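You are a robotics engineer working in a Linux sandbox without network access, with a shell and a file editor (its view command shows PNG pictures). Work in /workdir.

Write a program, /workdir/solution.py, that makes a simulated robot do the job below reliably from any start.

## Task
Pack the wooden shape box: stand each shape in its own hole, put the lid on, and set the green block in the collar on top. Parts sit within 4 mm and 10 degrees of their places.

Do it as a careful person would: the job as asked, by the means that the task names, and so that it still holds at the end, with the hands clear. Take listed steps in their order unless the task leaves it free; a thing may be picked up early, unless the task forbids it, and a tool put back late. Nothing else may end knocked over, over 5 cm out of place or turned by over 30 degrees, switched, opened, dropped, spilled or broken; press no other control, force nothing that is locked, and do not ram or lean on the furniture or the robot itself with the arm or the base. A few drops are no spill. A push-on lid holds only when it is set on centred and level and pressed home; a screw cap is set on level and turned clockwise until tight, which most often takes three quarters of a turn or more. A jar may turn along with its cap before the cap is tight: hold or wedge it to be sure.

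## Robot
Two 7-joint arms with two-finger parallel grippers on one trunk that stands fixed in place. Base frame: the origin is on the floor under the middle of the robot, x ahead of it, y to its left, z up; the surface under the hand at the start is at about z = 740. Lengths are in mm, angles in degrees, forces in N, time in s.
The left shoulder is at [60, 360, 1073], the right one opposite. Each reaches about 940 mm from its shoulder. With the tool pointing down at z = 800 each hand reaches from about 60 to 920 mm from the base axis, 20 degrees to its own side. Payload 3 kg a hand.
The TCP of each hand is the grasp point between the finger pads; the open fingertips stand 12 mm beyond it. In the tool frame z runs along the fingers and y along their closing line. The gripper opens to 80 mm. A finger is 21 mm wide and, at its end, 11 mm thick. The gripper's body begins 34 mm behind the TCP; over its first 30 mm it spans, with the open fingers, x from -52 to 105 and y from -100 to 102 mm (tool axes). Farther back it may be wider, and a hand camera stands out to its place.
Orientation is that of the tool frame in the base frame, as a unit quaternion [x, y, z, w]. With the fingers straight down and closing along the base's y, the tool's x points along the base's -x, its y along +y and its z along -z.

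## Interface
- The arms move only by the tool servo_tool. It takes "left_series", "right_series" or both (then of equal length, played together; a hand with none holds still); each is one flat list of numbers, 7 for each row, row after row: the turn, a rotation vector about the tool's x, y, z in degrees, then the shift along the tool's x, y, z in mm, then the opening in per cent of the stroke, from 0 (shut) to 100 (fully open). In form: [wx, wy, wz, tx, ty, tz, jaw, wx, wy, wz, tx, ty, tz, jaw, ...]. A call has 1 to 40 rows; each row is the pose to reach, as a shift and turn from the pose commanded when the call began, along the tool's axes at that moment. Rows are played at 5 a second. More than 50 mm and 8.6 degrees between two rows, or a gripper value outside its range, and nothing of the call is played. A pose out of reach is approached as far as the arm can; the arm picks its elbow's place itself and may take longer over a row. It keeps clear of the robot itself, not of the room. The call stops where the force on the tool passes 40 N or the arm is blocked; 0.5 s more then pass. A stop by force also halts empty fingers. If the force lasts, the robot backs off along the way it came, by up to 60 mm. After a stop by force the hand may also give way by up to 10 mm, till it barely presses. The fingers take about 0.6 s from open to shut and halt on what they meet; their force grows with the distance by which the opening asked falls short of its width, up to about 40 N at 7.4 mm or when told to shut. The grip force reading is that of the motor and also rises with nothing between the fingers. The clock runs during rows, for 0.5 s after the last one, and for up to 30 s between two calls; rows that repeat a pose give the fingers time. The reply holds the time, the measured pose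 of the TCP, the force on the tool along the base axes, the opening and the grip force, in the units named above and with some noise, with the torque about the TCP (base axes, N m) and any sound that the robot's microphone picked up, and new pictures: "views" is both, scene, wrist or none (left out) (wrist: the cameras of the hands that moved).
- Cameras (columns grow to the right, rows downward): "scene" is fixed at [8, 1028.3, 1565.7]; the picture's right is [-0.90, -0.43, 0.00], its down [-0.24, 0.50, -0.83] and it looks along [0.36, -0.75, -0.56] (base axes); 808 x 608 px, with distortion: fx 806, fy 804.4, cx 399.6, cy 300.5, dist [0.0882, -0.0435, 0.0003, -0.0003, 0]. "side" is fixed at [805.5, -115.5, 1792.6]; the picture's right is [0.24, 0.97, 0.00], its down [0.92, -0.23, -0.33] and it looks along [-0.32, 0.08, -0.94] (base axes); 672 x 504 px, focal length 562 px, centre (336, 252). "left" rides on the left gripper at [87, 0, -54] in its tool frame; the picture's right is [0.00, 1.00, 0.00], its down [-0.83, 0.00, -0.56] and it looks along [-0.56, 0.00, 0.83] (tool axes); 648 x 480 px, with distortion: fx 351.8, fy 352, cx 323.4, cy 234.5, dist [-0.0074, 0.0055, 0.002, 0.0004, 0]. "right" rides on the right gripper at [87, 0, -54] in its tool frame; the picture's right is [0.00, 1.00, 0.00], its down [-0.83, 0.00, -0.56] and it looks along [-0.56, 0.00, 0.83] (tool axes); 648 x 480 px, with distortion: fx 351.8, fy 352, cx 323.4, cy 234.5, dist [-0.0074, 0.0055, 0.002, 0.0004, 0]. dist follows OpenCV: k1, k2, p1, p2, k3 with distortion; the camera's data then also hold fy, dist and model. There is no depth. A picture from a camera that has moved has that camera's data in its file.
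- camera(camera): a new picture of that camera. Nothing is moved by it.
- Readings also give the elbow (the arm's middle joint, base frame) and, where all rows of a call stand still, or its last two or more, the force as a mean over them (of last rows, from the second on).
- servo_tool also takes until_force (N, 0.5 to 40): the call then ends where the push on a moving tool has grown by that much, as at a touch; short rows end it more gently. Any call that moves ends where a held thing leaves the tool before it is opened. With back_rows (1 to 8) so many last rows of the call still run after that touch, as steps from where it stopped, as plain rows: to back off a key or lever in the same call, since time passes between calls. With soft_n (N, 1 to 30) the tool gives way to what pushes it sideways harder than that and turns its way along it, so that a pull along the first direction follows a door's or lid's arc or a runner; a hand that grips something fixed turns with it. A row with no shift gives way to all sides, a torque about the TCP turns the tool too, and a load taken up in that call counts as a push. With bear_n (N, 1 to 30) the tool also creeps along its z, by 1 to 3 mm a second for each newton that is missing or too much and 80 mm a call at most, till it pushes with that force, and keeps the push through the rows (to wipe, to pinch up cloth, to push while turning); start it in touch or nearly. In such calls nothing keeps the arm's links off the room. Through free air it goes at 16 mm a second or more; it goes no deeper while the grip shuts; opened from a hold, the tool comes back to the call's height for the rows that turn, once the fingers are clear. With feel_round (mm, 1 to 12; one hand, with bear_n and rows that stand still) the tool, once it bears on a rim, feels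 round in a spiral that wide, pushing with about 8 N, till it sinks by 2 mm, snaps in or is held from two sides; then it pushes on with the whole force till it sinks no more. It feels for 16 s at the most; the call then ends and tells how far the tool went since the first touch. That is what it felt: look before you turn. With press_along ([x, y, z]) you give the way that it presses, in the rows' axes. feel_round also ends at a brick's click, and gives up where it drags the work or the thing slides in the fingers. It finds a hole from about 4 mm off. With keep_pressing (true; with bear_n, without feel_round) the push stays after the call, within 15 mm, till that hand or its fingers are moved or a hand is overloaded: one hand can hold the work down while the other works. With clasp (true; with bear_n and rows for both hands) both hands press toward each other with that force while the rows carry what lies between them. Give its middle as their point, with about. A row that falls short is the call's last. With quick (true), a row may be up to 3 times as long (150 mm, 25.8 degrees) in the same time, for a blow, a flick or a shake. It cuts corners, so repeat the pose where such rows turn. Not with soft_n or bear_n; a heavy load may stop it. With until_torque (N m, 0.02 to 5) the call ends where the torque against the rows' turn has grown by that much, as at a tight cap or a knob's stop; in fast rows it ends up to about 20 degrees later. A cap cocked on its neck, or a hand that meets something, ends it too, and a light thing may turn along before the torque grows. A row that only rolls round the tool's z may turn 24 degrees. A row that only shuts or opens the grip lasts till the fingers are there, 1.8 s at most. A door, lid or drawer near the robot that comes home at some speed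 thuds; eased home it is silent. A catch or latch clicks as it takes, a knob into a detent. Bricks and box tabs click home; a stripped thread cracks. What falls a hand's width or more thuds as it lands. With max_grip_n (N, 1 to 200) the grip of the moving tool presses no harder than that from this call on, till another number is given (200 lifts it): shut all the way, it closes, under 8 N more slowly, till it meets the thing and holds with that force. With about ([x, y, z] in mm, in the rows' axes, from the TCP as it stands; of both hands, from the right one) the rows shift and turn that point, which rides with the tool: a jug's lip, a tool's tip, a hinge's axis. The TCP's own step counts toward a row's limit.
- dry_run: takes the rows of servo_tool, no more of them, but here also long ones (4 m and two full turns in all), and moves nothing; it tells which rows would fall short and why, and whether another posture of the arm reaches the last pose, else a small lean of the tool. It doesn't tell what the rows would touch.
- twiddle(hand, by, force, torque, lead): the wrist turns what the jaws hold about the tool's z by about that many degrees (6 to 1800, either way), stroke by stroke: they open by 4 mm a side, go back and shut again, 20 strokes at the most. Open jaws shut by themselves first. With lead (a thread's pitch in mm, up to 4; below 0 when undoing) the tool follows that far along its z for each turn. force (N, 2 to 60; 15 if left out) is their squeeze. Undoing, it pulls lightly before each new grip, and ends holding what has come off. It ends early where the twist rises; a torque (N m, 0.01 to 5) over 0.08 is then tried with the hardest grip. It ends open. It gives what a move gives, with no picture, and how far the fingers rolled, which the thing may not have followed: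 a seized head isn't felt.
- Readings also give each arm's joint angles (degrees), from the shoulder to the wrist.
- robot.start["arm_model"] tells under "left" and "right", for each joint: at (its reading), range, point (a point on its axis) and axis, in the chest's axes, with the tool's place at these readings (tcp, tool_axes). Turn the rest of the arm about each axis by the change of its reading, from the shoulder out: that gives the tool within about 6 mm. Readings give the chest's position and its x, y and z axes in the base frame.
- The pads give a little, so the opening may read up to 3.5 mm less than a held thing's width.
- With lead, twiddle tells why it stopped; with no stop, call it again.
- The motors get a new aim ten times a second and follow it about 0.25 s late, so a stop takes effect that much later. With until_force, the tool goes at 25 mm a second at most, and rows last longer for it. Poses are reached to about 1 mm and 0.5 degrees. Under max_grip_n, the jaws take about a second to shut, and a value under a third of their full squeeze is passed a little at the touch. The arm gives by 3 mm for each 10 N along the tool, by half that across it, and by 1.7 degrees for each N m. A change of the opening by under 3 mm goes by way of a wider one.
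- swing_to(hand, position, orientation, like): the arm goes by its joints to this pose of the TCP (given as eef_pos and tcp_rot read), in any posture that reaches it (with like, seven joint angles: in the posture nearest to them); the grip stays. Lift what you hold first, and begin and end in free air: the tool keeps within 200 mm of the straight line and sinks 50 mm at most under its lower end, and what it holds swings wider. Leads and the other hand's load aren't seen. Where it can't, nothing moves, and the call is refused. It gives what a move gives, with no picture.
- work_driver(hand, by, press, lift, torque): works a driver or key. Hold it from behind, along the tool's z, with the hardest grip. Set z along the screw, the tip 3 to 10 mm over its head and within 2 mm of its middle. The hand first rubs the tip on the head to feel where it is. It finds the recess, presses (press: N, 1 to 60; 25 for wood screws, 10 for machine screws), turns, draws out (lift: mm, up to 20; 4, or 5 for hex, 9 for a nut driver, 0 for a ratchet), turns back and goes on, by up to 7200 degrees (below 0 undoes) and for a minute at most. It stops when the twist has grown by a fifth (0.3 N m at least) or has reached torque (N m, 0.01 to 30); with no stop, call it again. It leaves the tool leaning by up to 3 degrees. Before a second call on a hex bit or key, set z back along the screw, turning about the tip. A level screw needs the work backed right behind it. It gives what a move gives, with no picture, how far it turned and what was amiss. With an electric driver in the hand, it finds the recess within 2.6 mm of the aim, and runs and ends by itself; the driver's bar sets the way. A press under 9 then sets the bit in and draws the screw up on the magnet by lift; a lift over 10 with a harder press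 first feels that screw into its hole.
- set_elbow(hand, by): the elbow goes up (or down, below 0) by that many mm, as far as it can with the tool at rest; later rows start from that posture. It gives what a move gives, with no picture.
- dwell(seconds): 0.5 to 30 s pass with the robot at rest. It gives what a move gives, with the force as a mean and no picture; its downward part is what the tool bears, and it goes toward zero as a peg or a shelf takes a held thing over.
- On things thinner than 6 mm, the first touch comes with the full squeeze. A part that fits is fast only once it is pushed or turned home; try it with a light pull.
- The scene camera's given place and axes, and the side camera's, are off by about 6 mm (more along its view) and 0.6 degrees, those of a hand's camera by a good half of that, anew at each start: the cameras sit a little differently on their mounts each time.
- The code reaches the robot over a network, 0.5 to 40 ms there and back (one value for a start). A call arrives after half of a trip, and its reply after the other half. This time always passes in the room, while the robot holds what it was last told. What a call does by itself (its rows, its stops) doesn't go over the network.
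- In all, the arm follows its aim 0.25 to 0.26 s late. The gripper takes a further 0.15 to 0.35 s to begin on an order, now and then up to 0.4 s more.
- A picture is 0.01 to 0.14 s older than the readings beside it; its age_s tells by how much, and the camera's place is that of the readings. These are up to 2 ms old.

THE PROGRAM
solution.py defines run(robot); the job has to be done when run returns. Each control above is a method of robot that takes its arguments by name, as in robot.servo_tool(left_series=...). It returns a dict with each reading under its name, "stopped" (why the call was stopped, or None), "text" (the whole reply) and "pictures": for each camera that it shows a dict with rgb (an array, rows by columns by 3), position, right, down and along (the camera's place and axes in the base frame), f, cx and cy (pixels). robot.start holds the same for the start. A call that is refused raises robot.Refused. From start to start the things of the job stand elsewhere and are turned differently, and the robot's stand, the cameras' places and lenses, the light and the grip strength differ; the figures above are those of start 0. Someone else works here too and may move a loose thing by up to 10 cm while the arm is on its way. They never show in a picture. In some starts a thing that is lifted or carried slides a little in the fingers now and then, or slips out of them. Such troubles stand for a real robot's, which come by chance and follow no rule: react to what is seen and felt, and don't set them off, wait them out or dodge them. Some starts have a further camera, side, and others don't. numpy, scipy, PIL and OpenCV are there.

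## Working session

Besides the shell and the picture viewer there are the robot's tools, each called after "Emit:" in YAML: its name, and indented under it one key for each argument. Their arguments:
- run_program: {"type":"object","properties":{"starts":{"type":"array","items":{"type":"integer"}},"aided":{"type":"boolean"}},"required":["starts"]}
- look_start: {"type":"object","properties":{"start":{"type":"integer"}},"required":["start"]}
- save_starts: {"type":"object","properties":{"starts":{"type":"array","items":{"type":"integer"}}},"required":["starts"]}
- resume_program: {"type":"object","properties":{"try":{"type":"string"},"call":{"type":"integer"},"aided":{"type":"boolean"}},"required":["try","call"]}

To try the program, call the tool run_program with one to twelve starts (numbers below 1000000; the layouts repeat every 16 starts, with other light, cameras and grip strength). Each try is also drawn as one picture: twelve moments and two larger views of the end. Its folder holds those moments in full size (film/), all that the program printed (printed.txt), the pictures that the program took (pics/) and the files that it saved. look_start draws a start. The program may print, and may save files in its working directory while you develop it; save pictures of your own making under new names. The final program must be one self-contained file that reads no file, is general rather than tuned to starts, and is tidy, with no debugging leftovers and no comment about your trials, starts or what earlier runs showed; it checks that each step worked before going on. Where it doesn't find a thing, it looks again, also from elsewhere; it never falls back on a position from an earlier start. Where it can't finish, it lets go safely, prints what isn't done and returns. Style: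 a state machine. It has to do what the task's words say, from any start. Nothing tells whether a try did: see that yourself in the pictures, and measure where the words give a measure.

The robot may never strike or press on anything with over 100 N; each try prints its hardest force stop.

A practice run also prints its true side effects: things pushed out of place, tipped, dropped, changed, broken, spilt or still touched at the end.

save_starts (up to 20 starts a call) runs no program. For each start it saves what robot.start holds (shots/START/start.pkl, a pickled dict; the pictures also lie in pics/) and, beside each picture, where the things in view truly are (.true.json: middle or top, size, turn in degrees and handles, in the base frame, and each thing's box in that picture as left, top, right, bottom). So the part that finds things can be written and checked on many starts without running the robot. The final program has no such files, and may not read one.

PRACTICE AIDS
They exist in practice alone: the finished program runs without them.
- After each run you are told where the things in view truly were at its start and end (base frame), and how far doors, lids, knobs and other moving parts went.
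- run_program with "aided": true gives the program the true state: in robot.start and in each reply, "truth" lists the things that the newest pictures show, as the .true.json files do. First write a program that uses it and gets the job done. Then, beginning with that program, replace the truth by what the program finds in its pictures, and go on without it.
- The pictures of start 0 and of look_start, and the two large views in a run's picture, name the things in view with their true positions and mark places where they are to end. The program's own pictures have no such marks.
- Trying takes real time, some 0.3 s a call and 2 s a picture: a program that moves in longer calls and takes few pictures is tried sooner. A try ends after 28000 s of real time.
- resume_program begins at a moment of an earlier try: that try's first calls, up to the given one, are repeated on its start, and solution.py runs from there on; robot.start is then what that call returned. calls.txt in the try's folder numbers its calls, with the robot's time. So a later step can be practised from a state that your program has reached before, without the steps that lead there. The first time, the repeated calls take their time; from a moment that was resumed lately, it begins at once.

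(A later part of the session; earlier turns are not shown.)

```bash
cd /workdir; cat src/g_job.py
```

```text
# ---------------------------------------------------------------------------- the job

# Where the cameras go to survey the table: hand, the camera's place, pitch.
SURVEY = [("right", (400, -220, 1110), 24), ("right", (580, -200, 1110), 12),
          ("left", (430, 440, 1130), 18), ("left", (580, 230, 1110), 12), ("left", (400, 150, 1110), 24)]
WIDER_SURVEY = [("left", (260, 300, 1130), 26), ("left", (600, 480, 1150), 14), ("left", (500, 0, 1130), 18),
                ("right", (620, 0, 1130), 16), ("right", (260, -100, 1130), 26), ("right", (540, -420, 1150), 14)]
# Views of the box for calibration: twist, pitch, distance.
CALIBRATION = [(-65, 8, 230), (0, 24, 230), (0, -8, 260), (65, 8, 230)]
MOST_TRIES = 12         # for each thing
SURE = 0.5              # quality from which a match is believed


class Job:
    """The state machine. Each state is a method that returns the next one.

    survey -> calibrate -> map -> choose -> look -> grasp -> carry -> insert -> release -> choose ...
    A thing that is not where it was thought to be leads to search, a move that fails to recover.
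    Before the lid goes on comes inspect, and at the end confirm and finish.
    """

    def __init__(self, robot):
        self.arms = {side: Arm(robot, side) for side in ("left", "right")}
        self.shapes, self.box, self.lid, self.block, self.leaflet, self.ball = make_things()
        self.blocks = self.shapes + [self.block]
        self.parts = self.shapes + [self.lid, self.block]
        self.planner = Planner(list(self.arms.values()), self.parts + [self.box, self.leaflet, self.ball])
        self.planner.bare = self.is_bare
        self.around = self.planner.around
        self.arm = None             # the arm at work
        self.overview = []          # views of the whole table
        self.packed = set()
        self.abandoned = set()
        self.tries = dict.fromkeys(self.parts, 0)
        self.last_seen = {}
        self.inspected = False
        self.thing = self.plan = None
        self.hold = None            # the pose of self.thing in the tool's frame, while it is held
        self.slips = 0

    def run(self):
        state, mishaps = self.survey, 0
        while state:
            try:
                state = state()
            except Trouble as trouble:
                print("Trouble:", str(trouble).splitlines()[0])
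                mishaps += 1
                state = self.recover if mishaps < 25 else None if state == self.finish else self.finish

    # ---- helpers

    @property
    def floor(self):
        return self.planner.floor

    def holder(self, part):
        return self.lid if part is self.block else self.box

    def seat(self, part):
        return self.holder(part).pose @ part.seat

    def place(self, thing, pose):
        """Note where a thing is, or with None that it is lost."""
        thing.pose = None if pose is None else right_way_up(thing, pose)
        if pose is not None:
            self.last_seen[thing] = pose[:3, 3]

    def travel(self, goal, picture=False):
        carried = None if self.hold is None else self.thing
        corners = self.planner.route(self.arm, goal, carried, self.hold)
        return self.arm.follow(self.arm.path(corners, 46 if carried is None else 34), picture, check=True)

    def use(self, arm):
        """Make this the arm at work, with the other one out of its way."""
        for other in self.arms.values():
            if other is not arm and difference(other.pose, other.rest)[0] > 30:
                self.arm = other
                self.travel(other.rest)
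        self.arm = arm

    def arm_for(self, spot):
        """The arm at work if it can look at a spot well, else the nearer one."""
        return min(self.arms.values(),
                   key=lambda arm: max(np.linalg.norm((spot - arm.shoulder)[:2]), 720) - 30 * (arm is self.arm))

    def views_from(self, poses):
        """Pictures from those of the poses that can be reached."""
        views = []
        for pose in poses:
            try:
                views.append(self.travel(pose, picture=True))
            except Trouble as trouble:
                print("A view is left out:", str(trouble).splitlines()[0])
        return views

    def look_at(self, spot, directions, arm=None):
        self.use(arm or self.arm_for(spot))
        self.arm.opening = STROKE
        return self.views_from(self.arm.viewpoint(spot, distance, twist, pitch) for twist, pitch, distance in directions)

    def look_around(self, stations):
        views = []
        for side, group in itertools.groupby(stations, key=lambda station: station[0]):
            self.use(self.arms[side])
            self.arm.opening = STROKE
            offset = self.arm.eye.given[:3, 3]
            taken = self.views_from(self.arm.within(frame(tool_axes(0, pitch), camera - tool_axes(0, pitch) @ offset),
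                                                    270, 700) for _, camera, pitch in group)
            if taken:
                self.arm.eye.balance(taken)
            views += taken
        return views

    def is_bare(self, spot, radius):
        """Whether the overview shows nothing but table round a spot."""
        points = at_height(disc(spot, radius, radius / 5), self.floor)
        shares = [view.read(view.likeness("table") * view.clear, view.project(points)).mean() for view in self.overview]
        return max(shares) > 0.85

    def find_box(self, views):
        spots = grid(np.arange(280, 900, 8), np.arange(-400, 620, 8))
        probes = at_height(polygon(4, 22), BOX_TOP)
        match = find_board(self.box, views, self.box.upright(5), spots, probes, floor=self.floor)
        if match and match.support > 0.4:
            self.place(self.box, match.pose)

    def find_lid(self, views):
        spots = grid(np.arange(200, 950, 8), np.arange(-500, 800, 8))
        spots = spots[np.linalg.norm(spots - self.box.pose[:2, 3], axis=1) > 190]
        probes = at_height(polygon(8, 70), LID_TOP)
        match = find_board(self.lid, views, self.lid.upright(4), spots, probes, [self.box], self.floor)
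        if match and match.support > SURE:
            self.place(self.lid, self.lid.resting(turn("z", heading(match.pose[:, 0])), match.pose[:2, 3], self.floor))

    def find_leaflet(self, views):
        spots = grid(np.arange(self.box.pose[0, 3] + 100, 1000, 8), np.arange(-400, 650, 8))
        probes = np.array([[3.0, 6.0, z] for z in np.linspace(-200, 200, 17)])
        attitudes = [turn("z", yaw) @ LEAFLET_STANDING for yaw in sorted(range(-24, 25, 2), key=abs)]
        match = find_board(self.leaflet, views, attitudes, spots, probes, self.around(self.leaflet), self.floor)
        if match and match.support > 0.3:
            self.leaflet.pose = match.pose

    def find_ball(self, views):
        best = 0.3
        for view in views:
            for pixel in view.blobs(self.ball.colour, 1):
                middle = view.on_level(pixel, self.floor + 42)
                cover = view.read(view.likeness(self.ball.colour), view.project(middle + at_height(polygon(12, 22), 0)))
                if cover.mean() > best:
                    best, self.ball.pose = cover.mean(), frame(place=(*middle[:2], self.floor))

    def find_standing(self, block, views, detail=None, near=None, sure=SURE):
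        """Look for a block standing on the table; tell whether it was found."""
        others = self.around(*self.blocks)
        spots = [spot for spot in block_spots(block, views, self.floor, others)
                 if near is None or near(spot)]
        score, pose = find_block(block, detail or views, spots, block.upright(7.5), self.floor, others)
        if score > sure:
            self.place(block, pose)
        return score > sure

    def follow_holder(self, holder, views):
        """Bring the pose of the box or lid, and of what is packed in it, up to date from close views."""
        others = self.around(holder) if holder is self.box else self.around(holder, self.box, *self.shapes)
        for radius in (4, 110):
            match = track(holder, views, holder.pose, radius, others, (4, 4, 0.6, 0.15, 0.15, 0.6))
            if match.support > SURE and match.points >= 25:
                self.place(holder, match.pose)
                for part in self.packed & set(self.blocks):
                    self.place(part, self.seat(part))
                return True
        return False

    def is_seated(self, part, views):
        """Whether the views show a part in its seat; if so, note it there."""
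        seat = self.seat(part)
        others = self.around(part, *(self.shapes + [self.box] if part is self.lid else ()))
        match = track(part, views, seat, 2, others, (2, 2, 2, 1.5, 1.5, 4))
        off = inverse(seat) @ match.pose
        seated = (quality(part, views, match, others, 0.3) > 0.42 and np.linalg.norm(off[:2, 3]) < 4
                  and off[2, 3] < 3.5 and tilt(off) < (1.8 if part is self.lid else 8))
        if seated:
            self.place(part, match.pose if part is self.lid else seat)
            self.packed.add(part)
        return seated

    def lose(self, part):
        self.packed.discard(part)
        self.place(part, None)
        self.inspected = self.inspected and part is self.block

    def measure_hold(self, view, trusted=True):
        """See how the thing sits in the fingers; tell whether it is still there."""
        if self.arm.width > 10:
            score, hold = find_hold(self.thing, view, self.hold, (), trusted)
            if score > 0.4:
                self.hold = hold
            self.thing.pose = view.tool @ self.hold
        return self.arm.width > 10

    def stage(self):
        """The parts whose turn it is."""
        for parts in (self.shapes, [self.lid], [self.block]):
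            if not self.packed.issuperset(parts):
                return [part for part in parts if part not in self.packed]
        return []

    # ---- states

    def survey(self):
        """Look over the table and find the box."""
        for stations in (SURVEY, WIDER_SURVEY):
            self.overview += self.look_around(stations)
            self.find_box(self.overview)
            if self.box.pose is not None:
                self.find_leaflet(self.overview)
                return self.calibrate
        print("The box is nowhere to be seen.")
        return self.finish

    def calibrate(self):
        """Find out, on the box, how each camera really sits on its hand."""
        heights = []
        for arm in sorted(self.arms.values(), key=lambda arm: arm is not self.arm):
            views = self.look_at(apply(self.box.pose, BOX_TOP * UP), CALIBRATION, arm)
            match = calibrate(arm.eye, views, self.box)
            if match.support < 0.6:
                arm.eye.mount = arm.eye.given
                self.find_box(views)
                match = calibrate(arm.eye, views, self.box)
            self.place(self.box, match.pose)
            heights.append(match.pose[2, 3])
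            self.overview += views
        self.planner.floor = np.mean(heights)
        for view in self.overview:
            view.prepare()
        return self.map

    def map(self):
        """Find everything else."""
        wide = self.overview[:len(SURVEY)]
        self.find_lid(wide)
        self.find_leaflet(wide)
        self.find_ball(wide)
        for block in self.blocks:
            self.find_standing(block, wide, self.overview, sure=0.3)
        return self.choose

    def choose(self):
        """Decide which thing to move next, and how."""
        parts = self.stage()
        if not parts:
            return self.confirm
        if parts == [self.lid] and not self.inspected and self.lid.pose is not None and not self.lid_on_box():
            return self.inspect
        parts = [part for part in parts if part not in self.abandoned and self.tries[part] < MOST_TRIES]
        for part in parts:
            if part.pose is None:
                self.thing = part
                return self.search
        plans = []
        for method, good in ((self.planner.direct, 14), (self.next_move, 60)):
            for part in parts:
                plan = None if part is self.lid and self.lid_on_box() and good < 60 else method(part, self.seat(part))
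                if plan:
                    plans.append(plan)
                    if plan.cost < good:
                        break
            if any(plan.cost < 22 for plan in plans):
                break
        if not plans:
            return self.finish
        self.plan = min(plans, key=lambda plan: plan.cost)
        self.thing = self.plan.thing
        return self.look

    def lid_on_box(self):
        return np.linalg.norm((self.lid.pose - self.box.pose)[:2, 3]) < 190

    def next_move(self, part, seat):
        """A lid that lies askew on the box goes back to the table, so that the shapes can be checked."""
        if part is self.lid and self.lid_on_box():
            return self.planner.relay(part, seat)
        return self.planner.plan(part, seat)

    def look(self):
        """Look at the thing from above its grasp, and plan again with what is seen."""
        thing, grasp = self.thing, self.plan.grasp
        self.tries[thing] += 1
        for _ in range(4):
            self.use(grasp.arm)
            self.arm.opening = max(grasp.opening, 48)
            view = self.travel(raised(grasp.tool, LOOK_HEIGHT + 15 * (thing is self.lid)), picture=True)
            if not self.follow_thing(view):
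                self.lose(thing)
                return self.search
            self.follow_neighbours(view)
            self.plan = self.next_move(thing, self.seat(thing))
            if self.plan is None:
                return self.choose
            grasp, before = self.plan.grasp, grasp
            if grasp.arm is before.arm and np.all(np.less(difference(grasp.tool, before.tool), (15, 12))):
                return self.grasp
        return self.grasp if grasp.arm is self.arm else self.choose

    def follow_thing(self, view):
        """Find the thing at hand in a close view, where it was or near there."""
        thing, others = self.thing, self.around(self.thing)
        if thing is self.lid and self.lid_on_box():
            others = []
        match = track(thing, [view], thing.pose, 9, others)
        if isinstance(thing, Block) and quality(thing, [view], match, others) < 0.75:
            poses = turned_by(thing.pose, range(0, 360 // thing.symmetry if tilt(thing.pose) < 5 else 360, 8))
            _, start = scan(thing, [view], poses, disc(np.zeros(2), 24, 3), 3, most=40)[0]
            match = max(match, track(thing, [view], start, 3, others),
                        key=lambda found: quality(thing, [view], found, others))
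        if quality(thing, [view], match, others) > SURE:
            self.place(thing, match.pose)
            return True
        before = thing.pose[:3, 3]
        return isinstance(thing, Block) and self.find_standing(
            thing, [view], near=lambda spot: np.linalg.norm(spot - before) < 130, sure=0.65)

    def follow_neighbours(self, view):
        """Correct the loose blocks round the thing at hand, and notice any that were put there."""
        middle = self.thing.pose[:3, 3]
        for block in self.blocks:
            if block is self.thing or block in self.packed or block.pose is None:
                continue
            others, before = self.around(block), block.pose[:3, 3]
            if np.linalg.norm(before - middle) < 240:
                match = track(block, [view], block.pose, 6, others)
                if quality(block, [view], match, others) > SURE:
                    self.place(block, match.pose)
                else:
                    self.find_standing(block, [view], sure=0.72, near=lambda spot: (
                        np.linalg.norm(spot - middle) < 120 and np.linalg.norm(spot - before) < 125))

    def grasp(self):
        """Go down round the thing, shut the fingers and lift it."""
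        arm, thing, grasp = self.arm, self.thing, self.plan.grasp
        hold = inverse(grasp.tool) @ thing.pose
        arm.opening = grasp.opening
        view = arm.go(raised(grasp.tool, 30), picture=True)
        others = [] if thing is self.lid else self.around(thing)
        match = track(thing, [view], thing.pose, 5, others)
        if quality(thing, [view], match, others) < 0.4 or difference(match.pose, thing.pose)[1] > 8:
            return self.look if self.tries[thing] < MOST_TRIES else self.choose
        self.place(thing, match.pose)
        tool = thing.pose @ inverse(hold)
        arm.feel([raised(tool, arm.pose[2, 3] - tool[2, 3]), tool], 6)
        if arm.pose[2, 3] - tool[2, 3] > 4:
            self.planner.failures.append((arm, tool))
            arm.go(raised(arm.pose, 60))
            return self.choose
        if abs((inverse(tool) @ arm.pose)[1, 3]) > 2:
            arm.feel([raised(tool, arm.pose[2, 3] - tool[2, 3])], 6)
        arm.grip(0)
        if not thing.thinnest - 4 < arm.width < grasp.width + 3:
            self.planner.failures.append((arm, tool))
            arm.grip(grasp.opening)
            arm.go(raised(arm.pose, 60))
            return self.choose
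        self.hold = inverse(arm.pose) @ thing.pose
        self.hold[1, 3] = hold[1, 3]
        self.slips = 0
        view = arm.follow(arm.path([raised(arm.pose, 15), raised(arm.pose, LOOK_HEIGHT)], 22), picture=True)
        return self.carry if self.measure_hold(view) else self.recover

    def carry(self):
        """Take the thing over its goal."""
        arm, thing, plan = self.arm, self.thing, self.plan
        goals = thing.twins(self.seat(thing)) if plan.packs else [plan.goal]
        _, goal = self.planner.placing(arm, thing, self.hold, arm.width, goals if self.slips < 3 else [])
        if goal is None:
            return self.put_aside
        plan.goal = goal
        view = self.travel(raised(goal, 58 if plan.packs else 30) @ inverse(self.hold), picture=True)
        if not self.measure_hold(view):
            return self.recover
        if not plan.packs:
            return self.set_down
        if thing is not self.lid and not self.follow_holder(self.holder(thing), [view]):
            self.slips += 1
        self.above = view
        return self.insert

    def put_aside(self):
        """Choose a place on the table for a thing that cannot go where it was meant to."""
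        thing = self.thing
        self.planner.failures.append((self.arm, self.plan.grasp.tool))
        axis = thing.pose[:3, 2]
        level = Rotation.align_vectors([unit(axis * (1, 1, 0)) + 1e-6], [axis])[0].as_matrix() @ thing.pose[:3, :3]
        for attitude in (np.eye(3), turn("x", 180), level):
            goals = [goal for spot in self.planner.free_spots(thing) for goal in self.planner.on_table(thing, attitude, spot)]
            _, goal = self.planner.placing(self.arm, thing, self.hold, self.arm.width, goals)
            if goal is not None:
                self.plan.goal, self.plan.packs, self.slips = goal, False, 0
                return self.carry
        return self.finish

    def insert(self):
        """Lower the thing into its seat, feeling for the opening if it lands on the rim."""
        arm, thing = self.arm, self.thing
        depth = COLLAR_TOP - LID_TOP if thing is self.block else BOX_TOP - BOX_LEDGE

        def goal():
            return min(thing.twins(self.seat(thing)), key=lambda pose: difference(pose, self.plan.goal)[1])

        def left():
            return (arm.pose @ self.hold - goal())[2, 3]

        for attempt in range(3):
            view = arm.go(raised(goal(), depth + 8) @ inverse(self.hold), picture=True, pace=14)
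            if not self.measure_hold(view, trusted=attempt == 0):
                return self.recover
            if thing is not self.lid:
                self.follow_holder(self.holder(thing), [view])
            tool = goal() @ inverse(self.hold)
            arm.feel([raised(tool, max(left(), depth + 4)), raised(tool, -4)], 5)
            if left() > depth - 5 and arm.width > 10:
                arm.play([arm.pose] * 3, bear_n=8, feel_round=5)
                if depth - 5 > left() > 2.5:
                    arm.feel([raised(arm.pose, -left() - 4)], 6)
            if arm.width < 10:
                return self.recover
            if left() < 3.5:
                return self.release
            arm.go(raised(arm.pose, max(depth + 5 - left(), 4)), pace=10)
        self.planner.failures.append((arm, tool))
        self.slips += 1
        return self.carry

    def set_down(self):
        """Lower the thing until it stands on the table."""
        tool = self.plan.goal @ inverse(self.hold)
        self.arm.feel([raised(tool, self.arm.pose[2, 3] - tool[2, 3]), raised(tool, -8)], 4)
        return self.release

    def release(self):
        """Let go, lift the hand and see how the thing stands."""
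        arm, thing = self.arm, self.thing
        self.place(thing, self.plan.goal)
        self.hold = None
        arm.grip(arm.width + RELEASE + 1)
        arm.go(raised(arm.pose, 24), pace=12)
        arm.opening = STROKE
        view = arm.go(raised(arm.pose, 56 + 40 * (thing is self.lid)), picture=True, pace=35)
        if self.plan.packs:
            if thing is not self.lid:
                self.follow_holder(self.holder(thing), [view])
            done = self.is_seated(thing, [view])
        else:
            done = self.follow_thing(view)
        if not done:
            self.lose(thing)
        return self.choose

    def recover(self):
        """After a move that failed or a thing that slipped out: back off, and go on from what is so."""
        arm, thing = self.arm, self.thing
        if self.hold is not None and arm.width < 10:
            print(f"The {thing.name} slipped out of the fingers.")
            self.place(thing, arm.pose @ self.hold)
            self.lose(thing)
            self.hold = None
        elif self.plan is not None:
            aim = self.plan.grasp.tool if self.hold is None else self.plan.goal @ inverse(self.hold)
            self.planner.failures.append((arm, aim))
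        arm.play(arm.path([arm.within(raised(arm.pose, 50 if arm.pose[2, 3] < self.floor + 200 else 0), 280, 700)], 20))
        if self.hold is not None:
            self.slips += 1
            return self.carry
        return self.choose if self.last_seen.keys() - {self.box} else self.survey

    def search(self):
        """Look for a lost thing: where it was last, then from elsewhere, then all over the table."""
        thing = self.thing
        self.tries[thing] += 1
        if thing in self.last_seen:
            spot = np.append(self.last_seen[thing][:2], self.floor + 30)
            for directions in ([(-50, 4, 250), (50, 4, 250), (0, 26, 250)], [(-90, 14, 330), (0, 0, 340), (90, 14, 330)]):
                if self.locate(thing, self.look_at(spot, directions)):
                    return self.choose
        for stations in (SURVEY, WIDER_SURVEY):
            views = self.look_around(stations)
            if self.locate(thing, views):
                return self.choose
            for spot in [] if thing is self.lid else block_spots(thing, views, self.floor, ())[:2]:
                if self.locate(thing, self.look_at(spot, [(-50, 4, 230), (50, 4, 230), (0, 26, 230)])):
                    return self.choose
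        self.abandoned.add(thing)
        return self.choose

    def locate(self, thing, views):
        """Find a lost thing in these views, however it lies; tell whether it was found."""
        if not views:
            return False
        if self.lid not in self.packed and thing is not self.lid:
            self.follow_holder(self.box, views)
        if thing in self.stage() and self.is_seated(thing, views):
            return True
        if thing is self.lid:
            self.find_lid(views)
            return thing.pose is not None
        if self.find_standing(thing, views, sure=0.68):
            return True
        spots = crossings(thing, views, self.floor)[:4]
        score, pose = find_tumbled(thing, views, spots, self.around())
        if score > SURE:
            self.place(thing, pose)
        return score > SURE or self.find_standing(thing, views)

    def inspect(self):
        """Before the lid goes on, see that every shape stands in its hole."""
        plan = self.planner.direct(self.lid, self.seat(self.lid))
        views = self.look_at(apply(self.box.pose, BOX_TOP * UP), [(-30, 14, 240), (30, 26, 240)], plan and plan.grasp.arm)
        if not self.follow_holder(self.box, views):
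            self.find_box(views)
        self.inspected = True
        for shape in self.shapes:
            if not self.is_seated(shape, views):
                self.lose(shape)
        self.inspected = self.inspected or self.packed.issuperset(self.shapes)
        return self.choose

    def confirm(self):
        """See that the lid and the green block are still in their places."""
        views = self.look_at(apply(self.lid.pose, COLLAR_TOP * UP), [(0, 16, 240)])
        for part in (self.lid, self.block):
            if not self.is_seated(part, views):
                self.lose(part)
                return self.choose
        return self.finish

    def finish(self):
        """Let go of anything still held, move the hands clear and say what is not done."""
        if self.hold is not None:
            self.hold = None
            self.arm.feel([raised(self.arm.pose, -140)], 4)
            self.arm.grip(self.arm.width + RELEASE)
            self.arm.go(raised(self.arm.pose, 90))
        for self.arm in sorted(self.arms.values(), key=lambda arm: arm is not self.arm):
            if difference(self.arm.pose, self.arm.rest)[0] > 30:
                self.travel(self.arm.rest)


def run(robot):
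    job = Job(robot)
    job.run()
    missing = [part.name for part in job.parts if part not in job.packed]
    print("Not done: " + ", ".join(missing) + " not in place." if missing else "The box is packed.")
```

```bash
cd /workdir; cat src/e_moving.py src/f_planning.py src/z_dev.py
```

```text
# ---------------------------------------------------------------------------- moving

STROKE = 80.0
DOWN = np.diag([-1.0, 1.0, -1.0])


class Trouble(Exception):
    """A move could not be made as planned."""


def tool_axes(yaw, pitch=0.0, roll=0.0):
    """Tool axes; at zero the fingers point down with the camera toward the robot. Pitch lifts the camera."""
    return turn("z", yaw) @ turn("y", pitch) @ turn("x", roll) @ DOWN


def clearance(tool, opening, things, floor, load=None):
    """The least room, up to 30 mm, between the gripper with its load and these things or the floor."""
    points = apply(tool, np.vstack(fingers(opening) + [HAND_SKIN] + ([] if load is None else [load])))
    room = min(30.0, points[:, 2].min() - floor)
    for thing in things:
        near = points[np.linalg.norm(points - thing.pose[:3, 3], axis=1) < thing.radius + thing.berth + room]
        if len(near):
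            room = min(room, thing.distance(near).min() - thing.berth)
    return room


class Arm:
    """One arm with its gripper and camera."""
    UPPER_ARM, FOREARM, FOREARM_DIP, WRIST_OFFSET, TOOL_LENGTH = 326.6, 392.8, 12.1, 88.0, 207.0

    def __init__(self, robot, side):
        self.robot, self.side = robot, side
        sign = 1 if side == "left" else -1
        chest = frame(np.array(robot.start["chest axes"], float).T, robot.start["chest position"])
        self.shoulder = apply(chest, np.array([60.0, 360.0 * sign, 0.0]))
        self.twist_middle = -45.0 * sign
        self.rest = frame(tool_axes(0), (380, 480 * sign, 1030))
        self.opening = STROKE
        self.take_readings(robot.start)
        pictures = robot.start["pictures"]
        self.eye = Eye(self.pose, pictures[side] if side in pictures else robot.camera(camera=side)["pictures"][side])

    def take_readings(self, reply):
        self.pose = frame(Rotation.from_quat(reply[self.side + "_tcp_rot"]).as_matrix(), reply[self.side + "_eef_pos"])
        self.width = reply[self.side + "_grip_width"]

    def posture(self, tool):
        """For a tool pose: the wrist's distance from the shoulder, its bend, and the last joint's twist."""
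        axis = tool[:3, 2]
        flange = tool[:3, 3] - self.TOOL_LENGTH * axis - self.shoulder
        outward = unit(flange * (1, 1, 0))
        inward = unit((outward @ axis) * axis - outward)
        wrist = flange + self.WRIST_OFFSET * inward
        stretch = np.linalg.norm(wrist)
        cosine = (stretch ** 2 + self.FOREARM ** 2 - self.UPPER_ARM ** 2) / (2 * stretch * self.FOREARM)
        slope = np.degrees(np.arcsin(wrist[2] / stretch) - np.arccos(min(cosine, 1))) - self.FOREARM_DIP
        bend = slope - heading((outward @ axis, axis[2]))
        twist = heading((inward @ tool[:3, 0], inward @ tool[:3, 1]))
        return stretch, wrapped(bend), wrapped(twist, self.twist_middle)

    def strain(self, tool):
        """A cost that grows toward the limits of the arm, and is infinite beyond them."""
        stretch, bend, twist = self.posture(tool)
        twist = abs(twist - self.twist_middle)
        if not 255 < stretch < 711 or bend < -20 or twist > 146:
            return np.inf
        return (max(0, stretch - 685) ** 2 / 60 + max(0, 290 - stretch) / 4 + max(0, -bend)
                + max(0, twist - 105) ** 2 / 150)

    def coordinates(self, tool):
        """Place, yaw, pitch and roll, with the yaw counted so that the last joint can follow it."""
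        yaw, pitch, roll = Rotation.from_matrix(tool[:3, :3] @ DOWN).as_euler("ZYX", degrees=True)
        middle = heading(tool[:3, 3] - self.shoulder) + self.posture(tool)[2]
        return np.array([*tool[:3, 3], wrapped(yaw, middle), pitch, roll])

    def path(self, corners, pace):
        """Poses at most pace apart on straight legs from here through the corners, easing off at each."""
        poses = []
        stops = [self.coordinates(pose) for pose in [self.pose, *corners]]
        for a, b in zip(stops, stops[1:]):
            rows = max(np.linalg.norm(b[:3] - a[:3]) / pace, np.abs(b[3:] - a[3:]).sum() / 8.2)
            if rows > 0.02 or not poses:
                times = np.linspace(0, 1, int(np.ceil(1.35 * rows + 0.01)) + 1)[1:]
                shares = np.append(times - 0.35 * np.sin(2 * np.pi * times) / (2 * np.pi), 1.0)
                poses += [frame(tool_axes(*point[3:]), point[:3]) for point in a + np.outer(shares, b - a)]
        return poses

    def series(self, poses):
        back = inverse(self.pose)
        jaw = 100 * np.clip(self.opening / STROKE, 0, 1)
        rows = [(*rotation_vector(step[:3, :3]), *step[:3, 3], jaw) for step in (back @ pose for pose in poses)]
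        return {self.side + "_series": [float(number) for row in rows for number in row]}

    def play(self, poses, picture=False, **guards):
        """One call of the servo; gives why it stopped, if it did, and the view."""
        try:
            reply = self.robot.servo_tool(**self.series(poses), views="wrist" if picture else "none", **guards)
        except self.robot.Refused as refusal:
            raise Trouble(str(refusal)) from refusal
        self.take_readings(reply)
        shot = reply["pictures"].get(self.side) if picture else None
        return reply["stopped"], None if shot is None else View(self.eye, shot, self.pose[:3, 3], self.width)

    def follow(self, poses, picture=False, check=False):
        """Go through the poses in free air, in as many calls as it takes."""
        view = None
        while poses:
            count = 1
            while count < min(len(poses), 38) and difference(poses[count], self.pose)[1] < 165:
                count += 1
            part, poses = poses[:count], poses[count:]
            if check and "fall short" in self.robot.dry_run(**self.series(part))["text"]:
                raise Trouble("the way is out of reach")
            stopped, view = self.play(part + part[-1:], picture and not poses)
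            distance, angle = difference(self.pose, part[-1])
            if stopped or distance > 9 or angle > 4:
                raise Trouble(stopped or "the pose was not reached")
        return view

    def go(self, goal, picture=False, pace=25):
        return self.follow(self.path([goal], pace), picture)

    def feel(self, corners, force):
        """Go slowly through the corners until something is touched; tell whether it was."""
        stopped, _ = self.play(self.path(corners, 5)[:40], until_force=force)
        return stopped is not None

    def grip(self, opening):
        self.opening = opening
        self.play([self.pose] * 3)

    def viewpoint(self, target, distance, twist, pitch):
        """A pose within reach from which the camera looks at a target."""
        axes = tool_axes(heading(target - self.shoulder) + twist, pitch)
        place = target - axes @ (distance * self.eye.mount[:3, 2] + self.eye.mount[:3, 3])
        return self.within(frame(axes, place), 300, 690)

    def within(self, tool, nearest, farthest):
        """The pose, shifted level until the wrist is between these distances from the shoulder."""
        outward = unit((tool[:3, 3] - self.shoulder) * (1, 1, 0))
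        for _ in range(80):
            stretch = self.posture(tool)[0]
            if nearest <= stretch <= farthest:
                break
            tool = frame(place=outward * (10 if stretch < nearest else -10)) @ tool
        return tool


# ---------------------------------------------------------------------------- planning

LOOK_HEIGHT = 85.0      # of the hand over its place when it looks at a thing
RELEASE = 7.0           # by so much the fingers open to let go
SLIGHT_TILT = 25.0      # up to this a thing counts as standing


@dataclass
class Grasp:
    arm: Arm
    tool: np.ndarray
    width: float
    opening: float
    cost: float


@dataclass
class Plan:
    thing: Thing
    grasp: Grasp
    goal: np.ndarray
    packs: bool         # the goal is the thing's seat, not a stop on the table
    cost: float


def right_way_up(thing, pose):
    """The same pose with the thing's top upward, if both its ends are alike."""
    return pose @ thing.flip if pose[2, 2] < 0 and thing.flip is not None else pose


def ways_to_hold(thing, pitches, askew):
    """Tool poses that hold the thing near an end, each with the width held and a cost.

    With askew, a standing block may also be held across its corners.
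    """
    axes, middle = thing.pose[:3, :3], thing.pose[:3, 3]
    part = thing.prisms[-1]
    if SLIGHT_TILT < tilt(thing.pose) < 180 - SLIGHT_TILT:
        across = unit(np.cross(UP, axes[:, 2]))
        options = [(across, UP, axes[:, 2] * end * 10 + UP * lift, lift / 2) for end in (1, -1) for lift in (0, 4, 8)
                   if end * axes[2, 2] > -0.3]
    else:
        top = axes[:, 2] * np.sign(axes[2, 2])
        depth = 4.5 if isinstance(thing, Block) else 1.5
        angles = [(angle, 0.0) for angle in thing.grips]
        if askew and isinstance(thing, Block):
            angles += [(angle, 14.0) for angle in range(0, 180, 15)
                       if min(abs(wrapped(2 * (angle - grip))) for grip in thing.grips) > 20]
        options = [(axes @ turn("z", angle)[:, 0], top, top * (part.high - depth), cost) for angle, cost in angles]
    for closing, top, offset, cost in options:
        extent = part.outline @ (closing @ axes)[:2]
        width = np.ptp(extent) + 0.7
        place = middle + offset + closing * (extent.max() + extent.min()) / 2
        for side, pitch in itertools.product((1, -1), pitches):
            upright = np.column_stack([np.cross(top, side * closing), side * closing, -top])
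            yield frame(upright @ turn("y", pitch), place + top * abs(pitch) / 12 * abs(top @ axes[:, 2])), width, cost


class Planner:
    """Chooses grasps, places and routes among the things whose poses are known."""
    PITCHES = (0, 10, -10, 20, -20, 28, -28, 36, -34)

    def __init__(self, arms, things):
        self.arms, self.things = arms, things
        self.floor = TABLE
        self.failures = []      # arm and tool pose of what did not work
        self.bare = lambda spot: True

    def around(self, *left_out):
        return [thing for thing in self.things if thing.pose is not None and thing not in left_out]

    def reluctance(self, arm, tool):
        """The cost of a tool pose, apart from the room that it has."""
        cost = arm.strain(tool) + (180 - tilt(tool)) * 0.35
        if np.isfinite(cost):
            cost += 14 * sum(failed is arm and np.all(np.less(difference(pose, tool), (20, 15)))
                             for failed, pose in self.failures)
        return cost

    def grasps(self, thing, pitches, askew=True):
        """The grasps that are within reach and have room."""
        others, grasps = self.around(thing), []
        for tool, width, cost in ways_to_hold(thing, pitches, askew):
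            if thing.distance(apply(tool, HAND_SKIN)).min() < 4:
                continue
            for arm in self.arms:
                effort = self.reluctance(arm, tool)
                if not np.isfinite(effort + arm.strain(raised(tool, LOOK_HEIGHT))):
                    continue
                effort += cost + np.linalg.norm(arm.pose[:2, 3] - tool[:2, 3]) / 150
                effort += abs(arm.coordinates(tool)[3] - arm.coordinates(arm.pose)[3]) / 70
                for play, penalty in ((13, 0), (7, 6)):
                    room = clearance(tool, width + play, others, self.floor - 4)
                    if room > 1:
                        grasps.append(Grasp(arm, tool, width, width + play, effort + penalty + 2.5 * max(0, 7 - room)))
                    if room >= 7:
                        break
        return sorted(grasps, key=lambda grasp: grasp.cost)

    def placing(self, arm, thing, hold, width, goals, limit=np.inf):
        """The cheapest of the goals for a thing held like this, as its cost and pose."""
        best = (limit, None)
        tools = [(goal, goal @ inverse(hold)) for goal in goals]
        for effort, goal, tool in sorted(((self.reluctance(arm, tool), goal, tool) for goal, tool in tools),
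                                         key=lambda entry: entry[0]):
            if effort >= best[0]:
                break
            room = clearance(raised(tool, 3), width + RELEASE, self.around(thing), self.floor)
            cost = effort + 3 * max(0, 5 - room)
            if room > 0.5 and cost < best[0] and np.isfinite(arm.strain(raised(tool, LOOK_HEIGHT))):
                best = (cost, goal)
        return best

    def cheapest(self, thing, grasps, goals_for, packs):
        best = None
        for grasp in grasps:
            limit = np.inf if best is None else best.cost - grasp.cost
            if limit <= 0:
                break
            hold = inverse(grasp.tool) @ thing.pose
            cost, goal = self.placing(grasp.arm, thing, hold, grasp.width, goals_for(grasp), limit)
            if goal is not None:
                best = Plan(thing, grasp, goal, packs, grasp.cost + cost)
        return best

    def direct(self, thing, seat, askew=False):
        """A plan that takes a standing thing straight to its seat."""
        if tilt(thing.pose) > SLIGHT_TILT:
            return None
        return self.cheapest(thing, self.grasps(thing, self.PITCHES, askew), lambda grasp: thing.twins(seat), True)

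    def free_spots(self, thing):
        """Bare places on the table with room for a thing, those first that both arms reach well."""
        spots = grid(np.arange(330, 700, 30), np.arange(-450, 560, 30))
        points = at_height(spots, self.floor + 15)
        room = np.min([other.distance(points) for other in self.around(thing)], axis=0) - thing.radius
        far = np.max([np.linalg.norm(spots - arm.shoulder[:2], axis=1) for arm in self.arms], axis=0)
        cost = np.maximum(far, 620) / 10 + np.maximum(75 - room, 0) + np.maximum(400 - spots[:, 0], 0) / 10
        chosen = []
        for index in np.argsort(cost):
            if (room[index] > 20 and all(np.linalg.norm(spots[index] - spot) > 70 for spot in chosen)
                    and self.bare(spots[index], thing.radius + 10)):
                chosen.append(spots[index])
                if len(chosen) == 5:
                    break
        return chosen

    def on_table(self, thing, attitude, spot, yaws=range(0, 360, 30)):
        return [thing.resting(turn("z", yaw) @ attitude, spot, self.floor) for yaw in yaws]

    def relay(self, thing, seat):
        """A plan that stands a thing on the table so that it can go to its seat from there."""
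        lying = tilt(thing.pose) > SLIGHT_TILT
        grasps = self.grasps(thing, (44, 48, 52, 38, 30, 20, 0) if lying else self.PITCHES)
        ends = [np.eye(3)] + ([thing.flip[:3, :3]] if lying and thing.flip is not None else [])
        best, start = None, thing.pose
        for spot in self.free_spots(thing)[:3] if grasps else ():
            for yaw, end in itertools.product(range(0, 360 // thing.symmetry, 30), ends):
                goals = self.on_table(thing, end, spot, yaw + np.arange(0, 360, 360 / thing.symmetry))
                plan = self.cheapest(thing, grasps[:40], lambda grasp: goals, False)
                if plan and (best is None or plan.cost + 3 < best.cost):
                    thing.pose = right_way_up(thing, plan.goal)
                    onward = self.direct(thing, seat)
                    thing.pose = start
                    plan.cost += onward.cost + 15 if onward else np.inf
                    if onward and (best is None or plan.cost < best.cost):
                        best = plan
            if best:
                break
        return best

    def rearrange(self, thing):
        """A plan that lays a tumbled thing in the open, where it can be stood up."""
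        axis = thing.pose[:3, 2]
        standing = abs(axis[2]) > np.cos(np.radians(SLIGHT_TILT))
        grasps = self.grasps(thing, (-28, -36, -40) if standing else self.PITCHES)
        spots = self.free_spots(thing)[:2]

        def goals_for(grasp):
            level = unit(np.cross(grasp.tool[:3, 1], UP)) if standing else unit(axis * (1, 1, 0))
            goals = []
            for target in (level, -level) if standing else (level,):
                laying = Rotation.align_vectors([target], [axis])[0].as_matrix() @ thing.pose[:3, :3]
                yaws = np.array([0, 45, -45, 180, 135, -135]) - heading(target)
                goals += [goal for spot in spots for goal in self.on_table(thing, laying, spot, yaws)
                          if goal[0, 2] < 0 or thing.flip is not None]
            return goals

        return self.cheapest(thing, grasps[:40], goals_for, False)

    def plan(self, thing, seat):
        """The next move of a thing toward its seat."""
        plans = [self.direct(thing, seat)]
        if not plans[0] or plans[0].cost > 22:
            plans = [self.direct(thing, seat, askew=True)]
        if not plans[0] or plans[0].cost > 45:
            plans.append(self.relay(thing, seat))
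        plans = [plan for plan in plans if plan]
        if not plans and tilt(thing.pose) > SLIGHT_TILT:
            return self.rearrange(thing)
        return min(plans, key=lambda plan: plan.cost, default=None)

    def route(self, arm, goal, carried=None, hold=None):
        """Corners of a free way to a pose: up, across, perhaps nearer the body, and down."""
        load = None if carried is None else apply(hold, carried.hull)
        opening = max(arm.opening, arm.width)
        for height, detour in itertools.product((125, 140, 160, 190, 240, 300), (False, True)):
            first, last = (raised(pose, max(0, self.floor + height - pose[2, 3])) for pose in (arm.pose, goal))
            corners = [first] + [arm.within(pose, 380, 540) for pose in (first, last) if detour] + [last]
            level = arm.path(corners, 25)[len(arm.path(corners[:1], 25)):]
            if all(250 < arm.posture(pose)[0] < 713
                   and clearance(pose, opening, self.around(carried), self.floor, load) > 11 for pose in level):
                return corners + [goal]
        raise Trouble("there is no free way")




# ---- development recorder
import pickle as _pickle, time as _time, traceback as _tb, os as _os
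_run = run
_T = open(_os.environ.get('TRACE', 'trace.txt'), 'w')
def note(*a):
    print(*[np.round(x, 2).tolist() if isinstance(x, (np.ndarray, float, np.floating)) else x for x in a], file=_T, flush=True)
class _Rec:
    def __init__(s, robot):
        s.robot, s.start, s.Refused, s.log = robot, robot.start, robot.Refused, [('start', {}, robot.start)]
    def __getattr__(s, name):
        def call(**kw):
            try: r = getattr(s.robot, name)(**kw)
            except s.Refused as e:
                s.log.append((name, kw, str(e))); note('  REFUSED', name, str(e)[:200]); raise
            s.log.append((name, kw, r))
            if name == 'servo_tool':
                h = 'left' if 'left_series' in kw else 'right'
                note('  #%d' % (len(s.log) - 1), h[0], r['clock'], np.array(r[h + '_eef_pos']), 'w', r[h + '_grip_width'], 'F', np.array(r[h + '_contact_force']),
                     *[f'{k}={v}' for k, v in kw.items() if 'series' not in k and v != 'none'], (r['stopped'] or '')[:110])
            elif name == 'dry_run' and 'fall short' in r['text']: note('  dry', r['text'][:300])
            return r
        return call
def _six(p): return np.r_[p[:3, 3], heading(p[:, 0]), tilt(p)]
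def _wrap(owner, name, show):
    f = owner[name] if isinstance(owner, dict) else getattr(owner, name)
    def g(*a, **k):
        r = f(*a, **k); show(r, *a, **k); return r
    g.__name__ = name
    owner.__setitem__(name, g) if isinstance(owner, dict) else setattr(owner, name, g)
def _state(name):
    f = getattr(Job, name)
    def g(s):
        note(name.upper(), s.thing.name if s.thing else '', '%.0fs' % (_time.process_time()))
        try: r = f(s)
        except Trouble as e: note('TROUBLE', str(e)[:200]); raise
        if name in ('choose', 'look') and s.plan and r.__name__ in ('look', 'grasp'):
            p = s.plan; a = p.grasp.arm
            note('  plan', p.thing.name, a.side, 'packs' if p.packs else 'TABLE', p.cost, 'pick', a.coordinates(p.grasp.tool).round(), 'put', a.coordinates(p.goal @ inverse(p.thing.pose) @ p.grasp.tool).round(), 'w', p.grasp.width, p.grasp.opening)
        if name == 'map':
            for t in s.planner.things: note('  map', t.name, None if t.pose is None else _six(t.pose).round())
        return r
    g.__name__ = name; setattr(Job, name, g)
for _n in 'survey calibrate map choose look grasp carry put_aside insert set_down release recover search inspect confirm finish'.split(): _state(_n)
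_Q = []
_wrap(globals(), 'quality', lambda r, t, v, m, *a, **k: _Q.append((t.name, r, m)))
def _lastq(): n, r, m = _Q[-1]; return 'q %.2f sup %.2f n %d' % (r, m.support, m.points), _six(m.pose)
_wrap(globals(), 'calibrate', lambda r, e, v, b: note('  cal', r.support, _six(r.pose), (inverse(e.given) @ e.mount)[:3, 3]))
_wrap(globals(), 'find_hold', lambda r, t, v, h, *a: note('  hold', r[0], 'moved', np.r_[(r[1] - h)[:3, 3], rotation_vector(r[1][:3, :3] @ h[:3, :3].T)].round(1)))
_wrap(globals(), 'find_tumbled', lambda r, t, v, s, *a: note('  tumbled', len(s), r[0], None if r[1] is None else _six(r[1])))
_wrap(Job, 'follow_thing', lambda r, s, v: note('  thing', r, *_lastq()))
_wrap(Job, 'follow_holder', lambda r, s, h, v: note('  holder', r, _six(h.pose)))
_wrap(Job, 'is_seated', lambda r, s, p, v: note('  seated', p.name, r, _lastq()[0], _six(inverse(s.seat(p)) @ _Q[-1][2].pose).round(1)))
def run(robot):
    rec = _Rec(robot)
    try: _run(rec)
    except Exception: note(_tb.format_exc()); raise
    finally:
        if hasattr(robot, 'replayed'): return
        with open('rec.pkl', 'wb') as f: _pickle.dump(rec.log, f)
```

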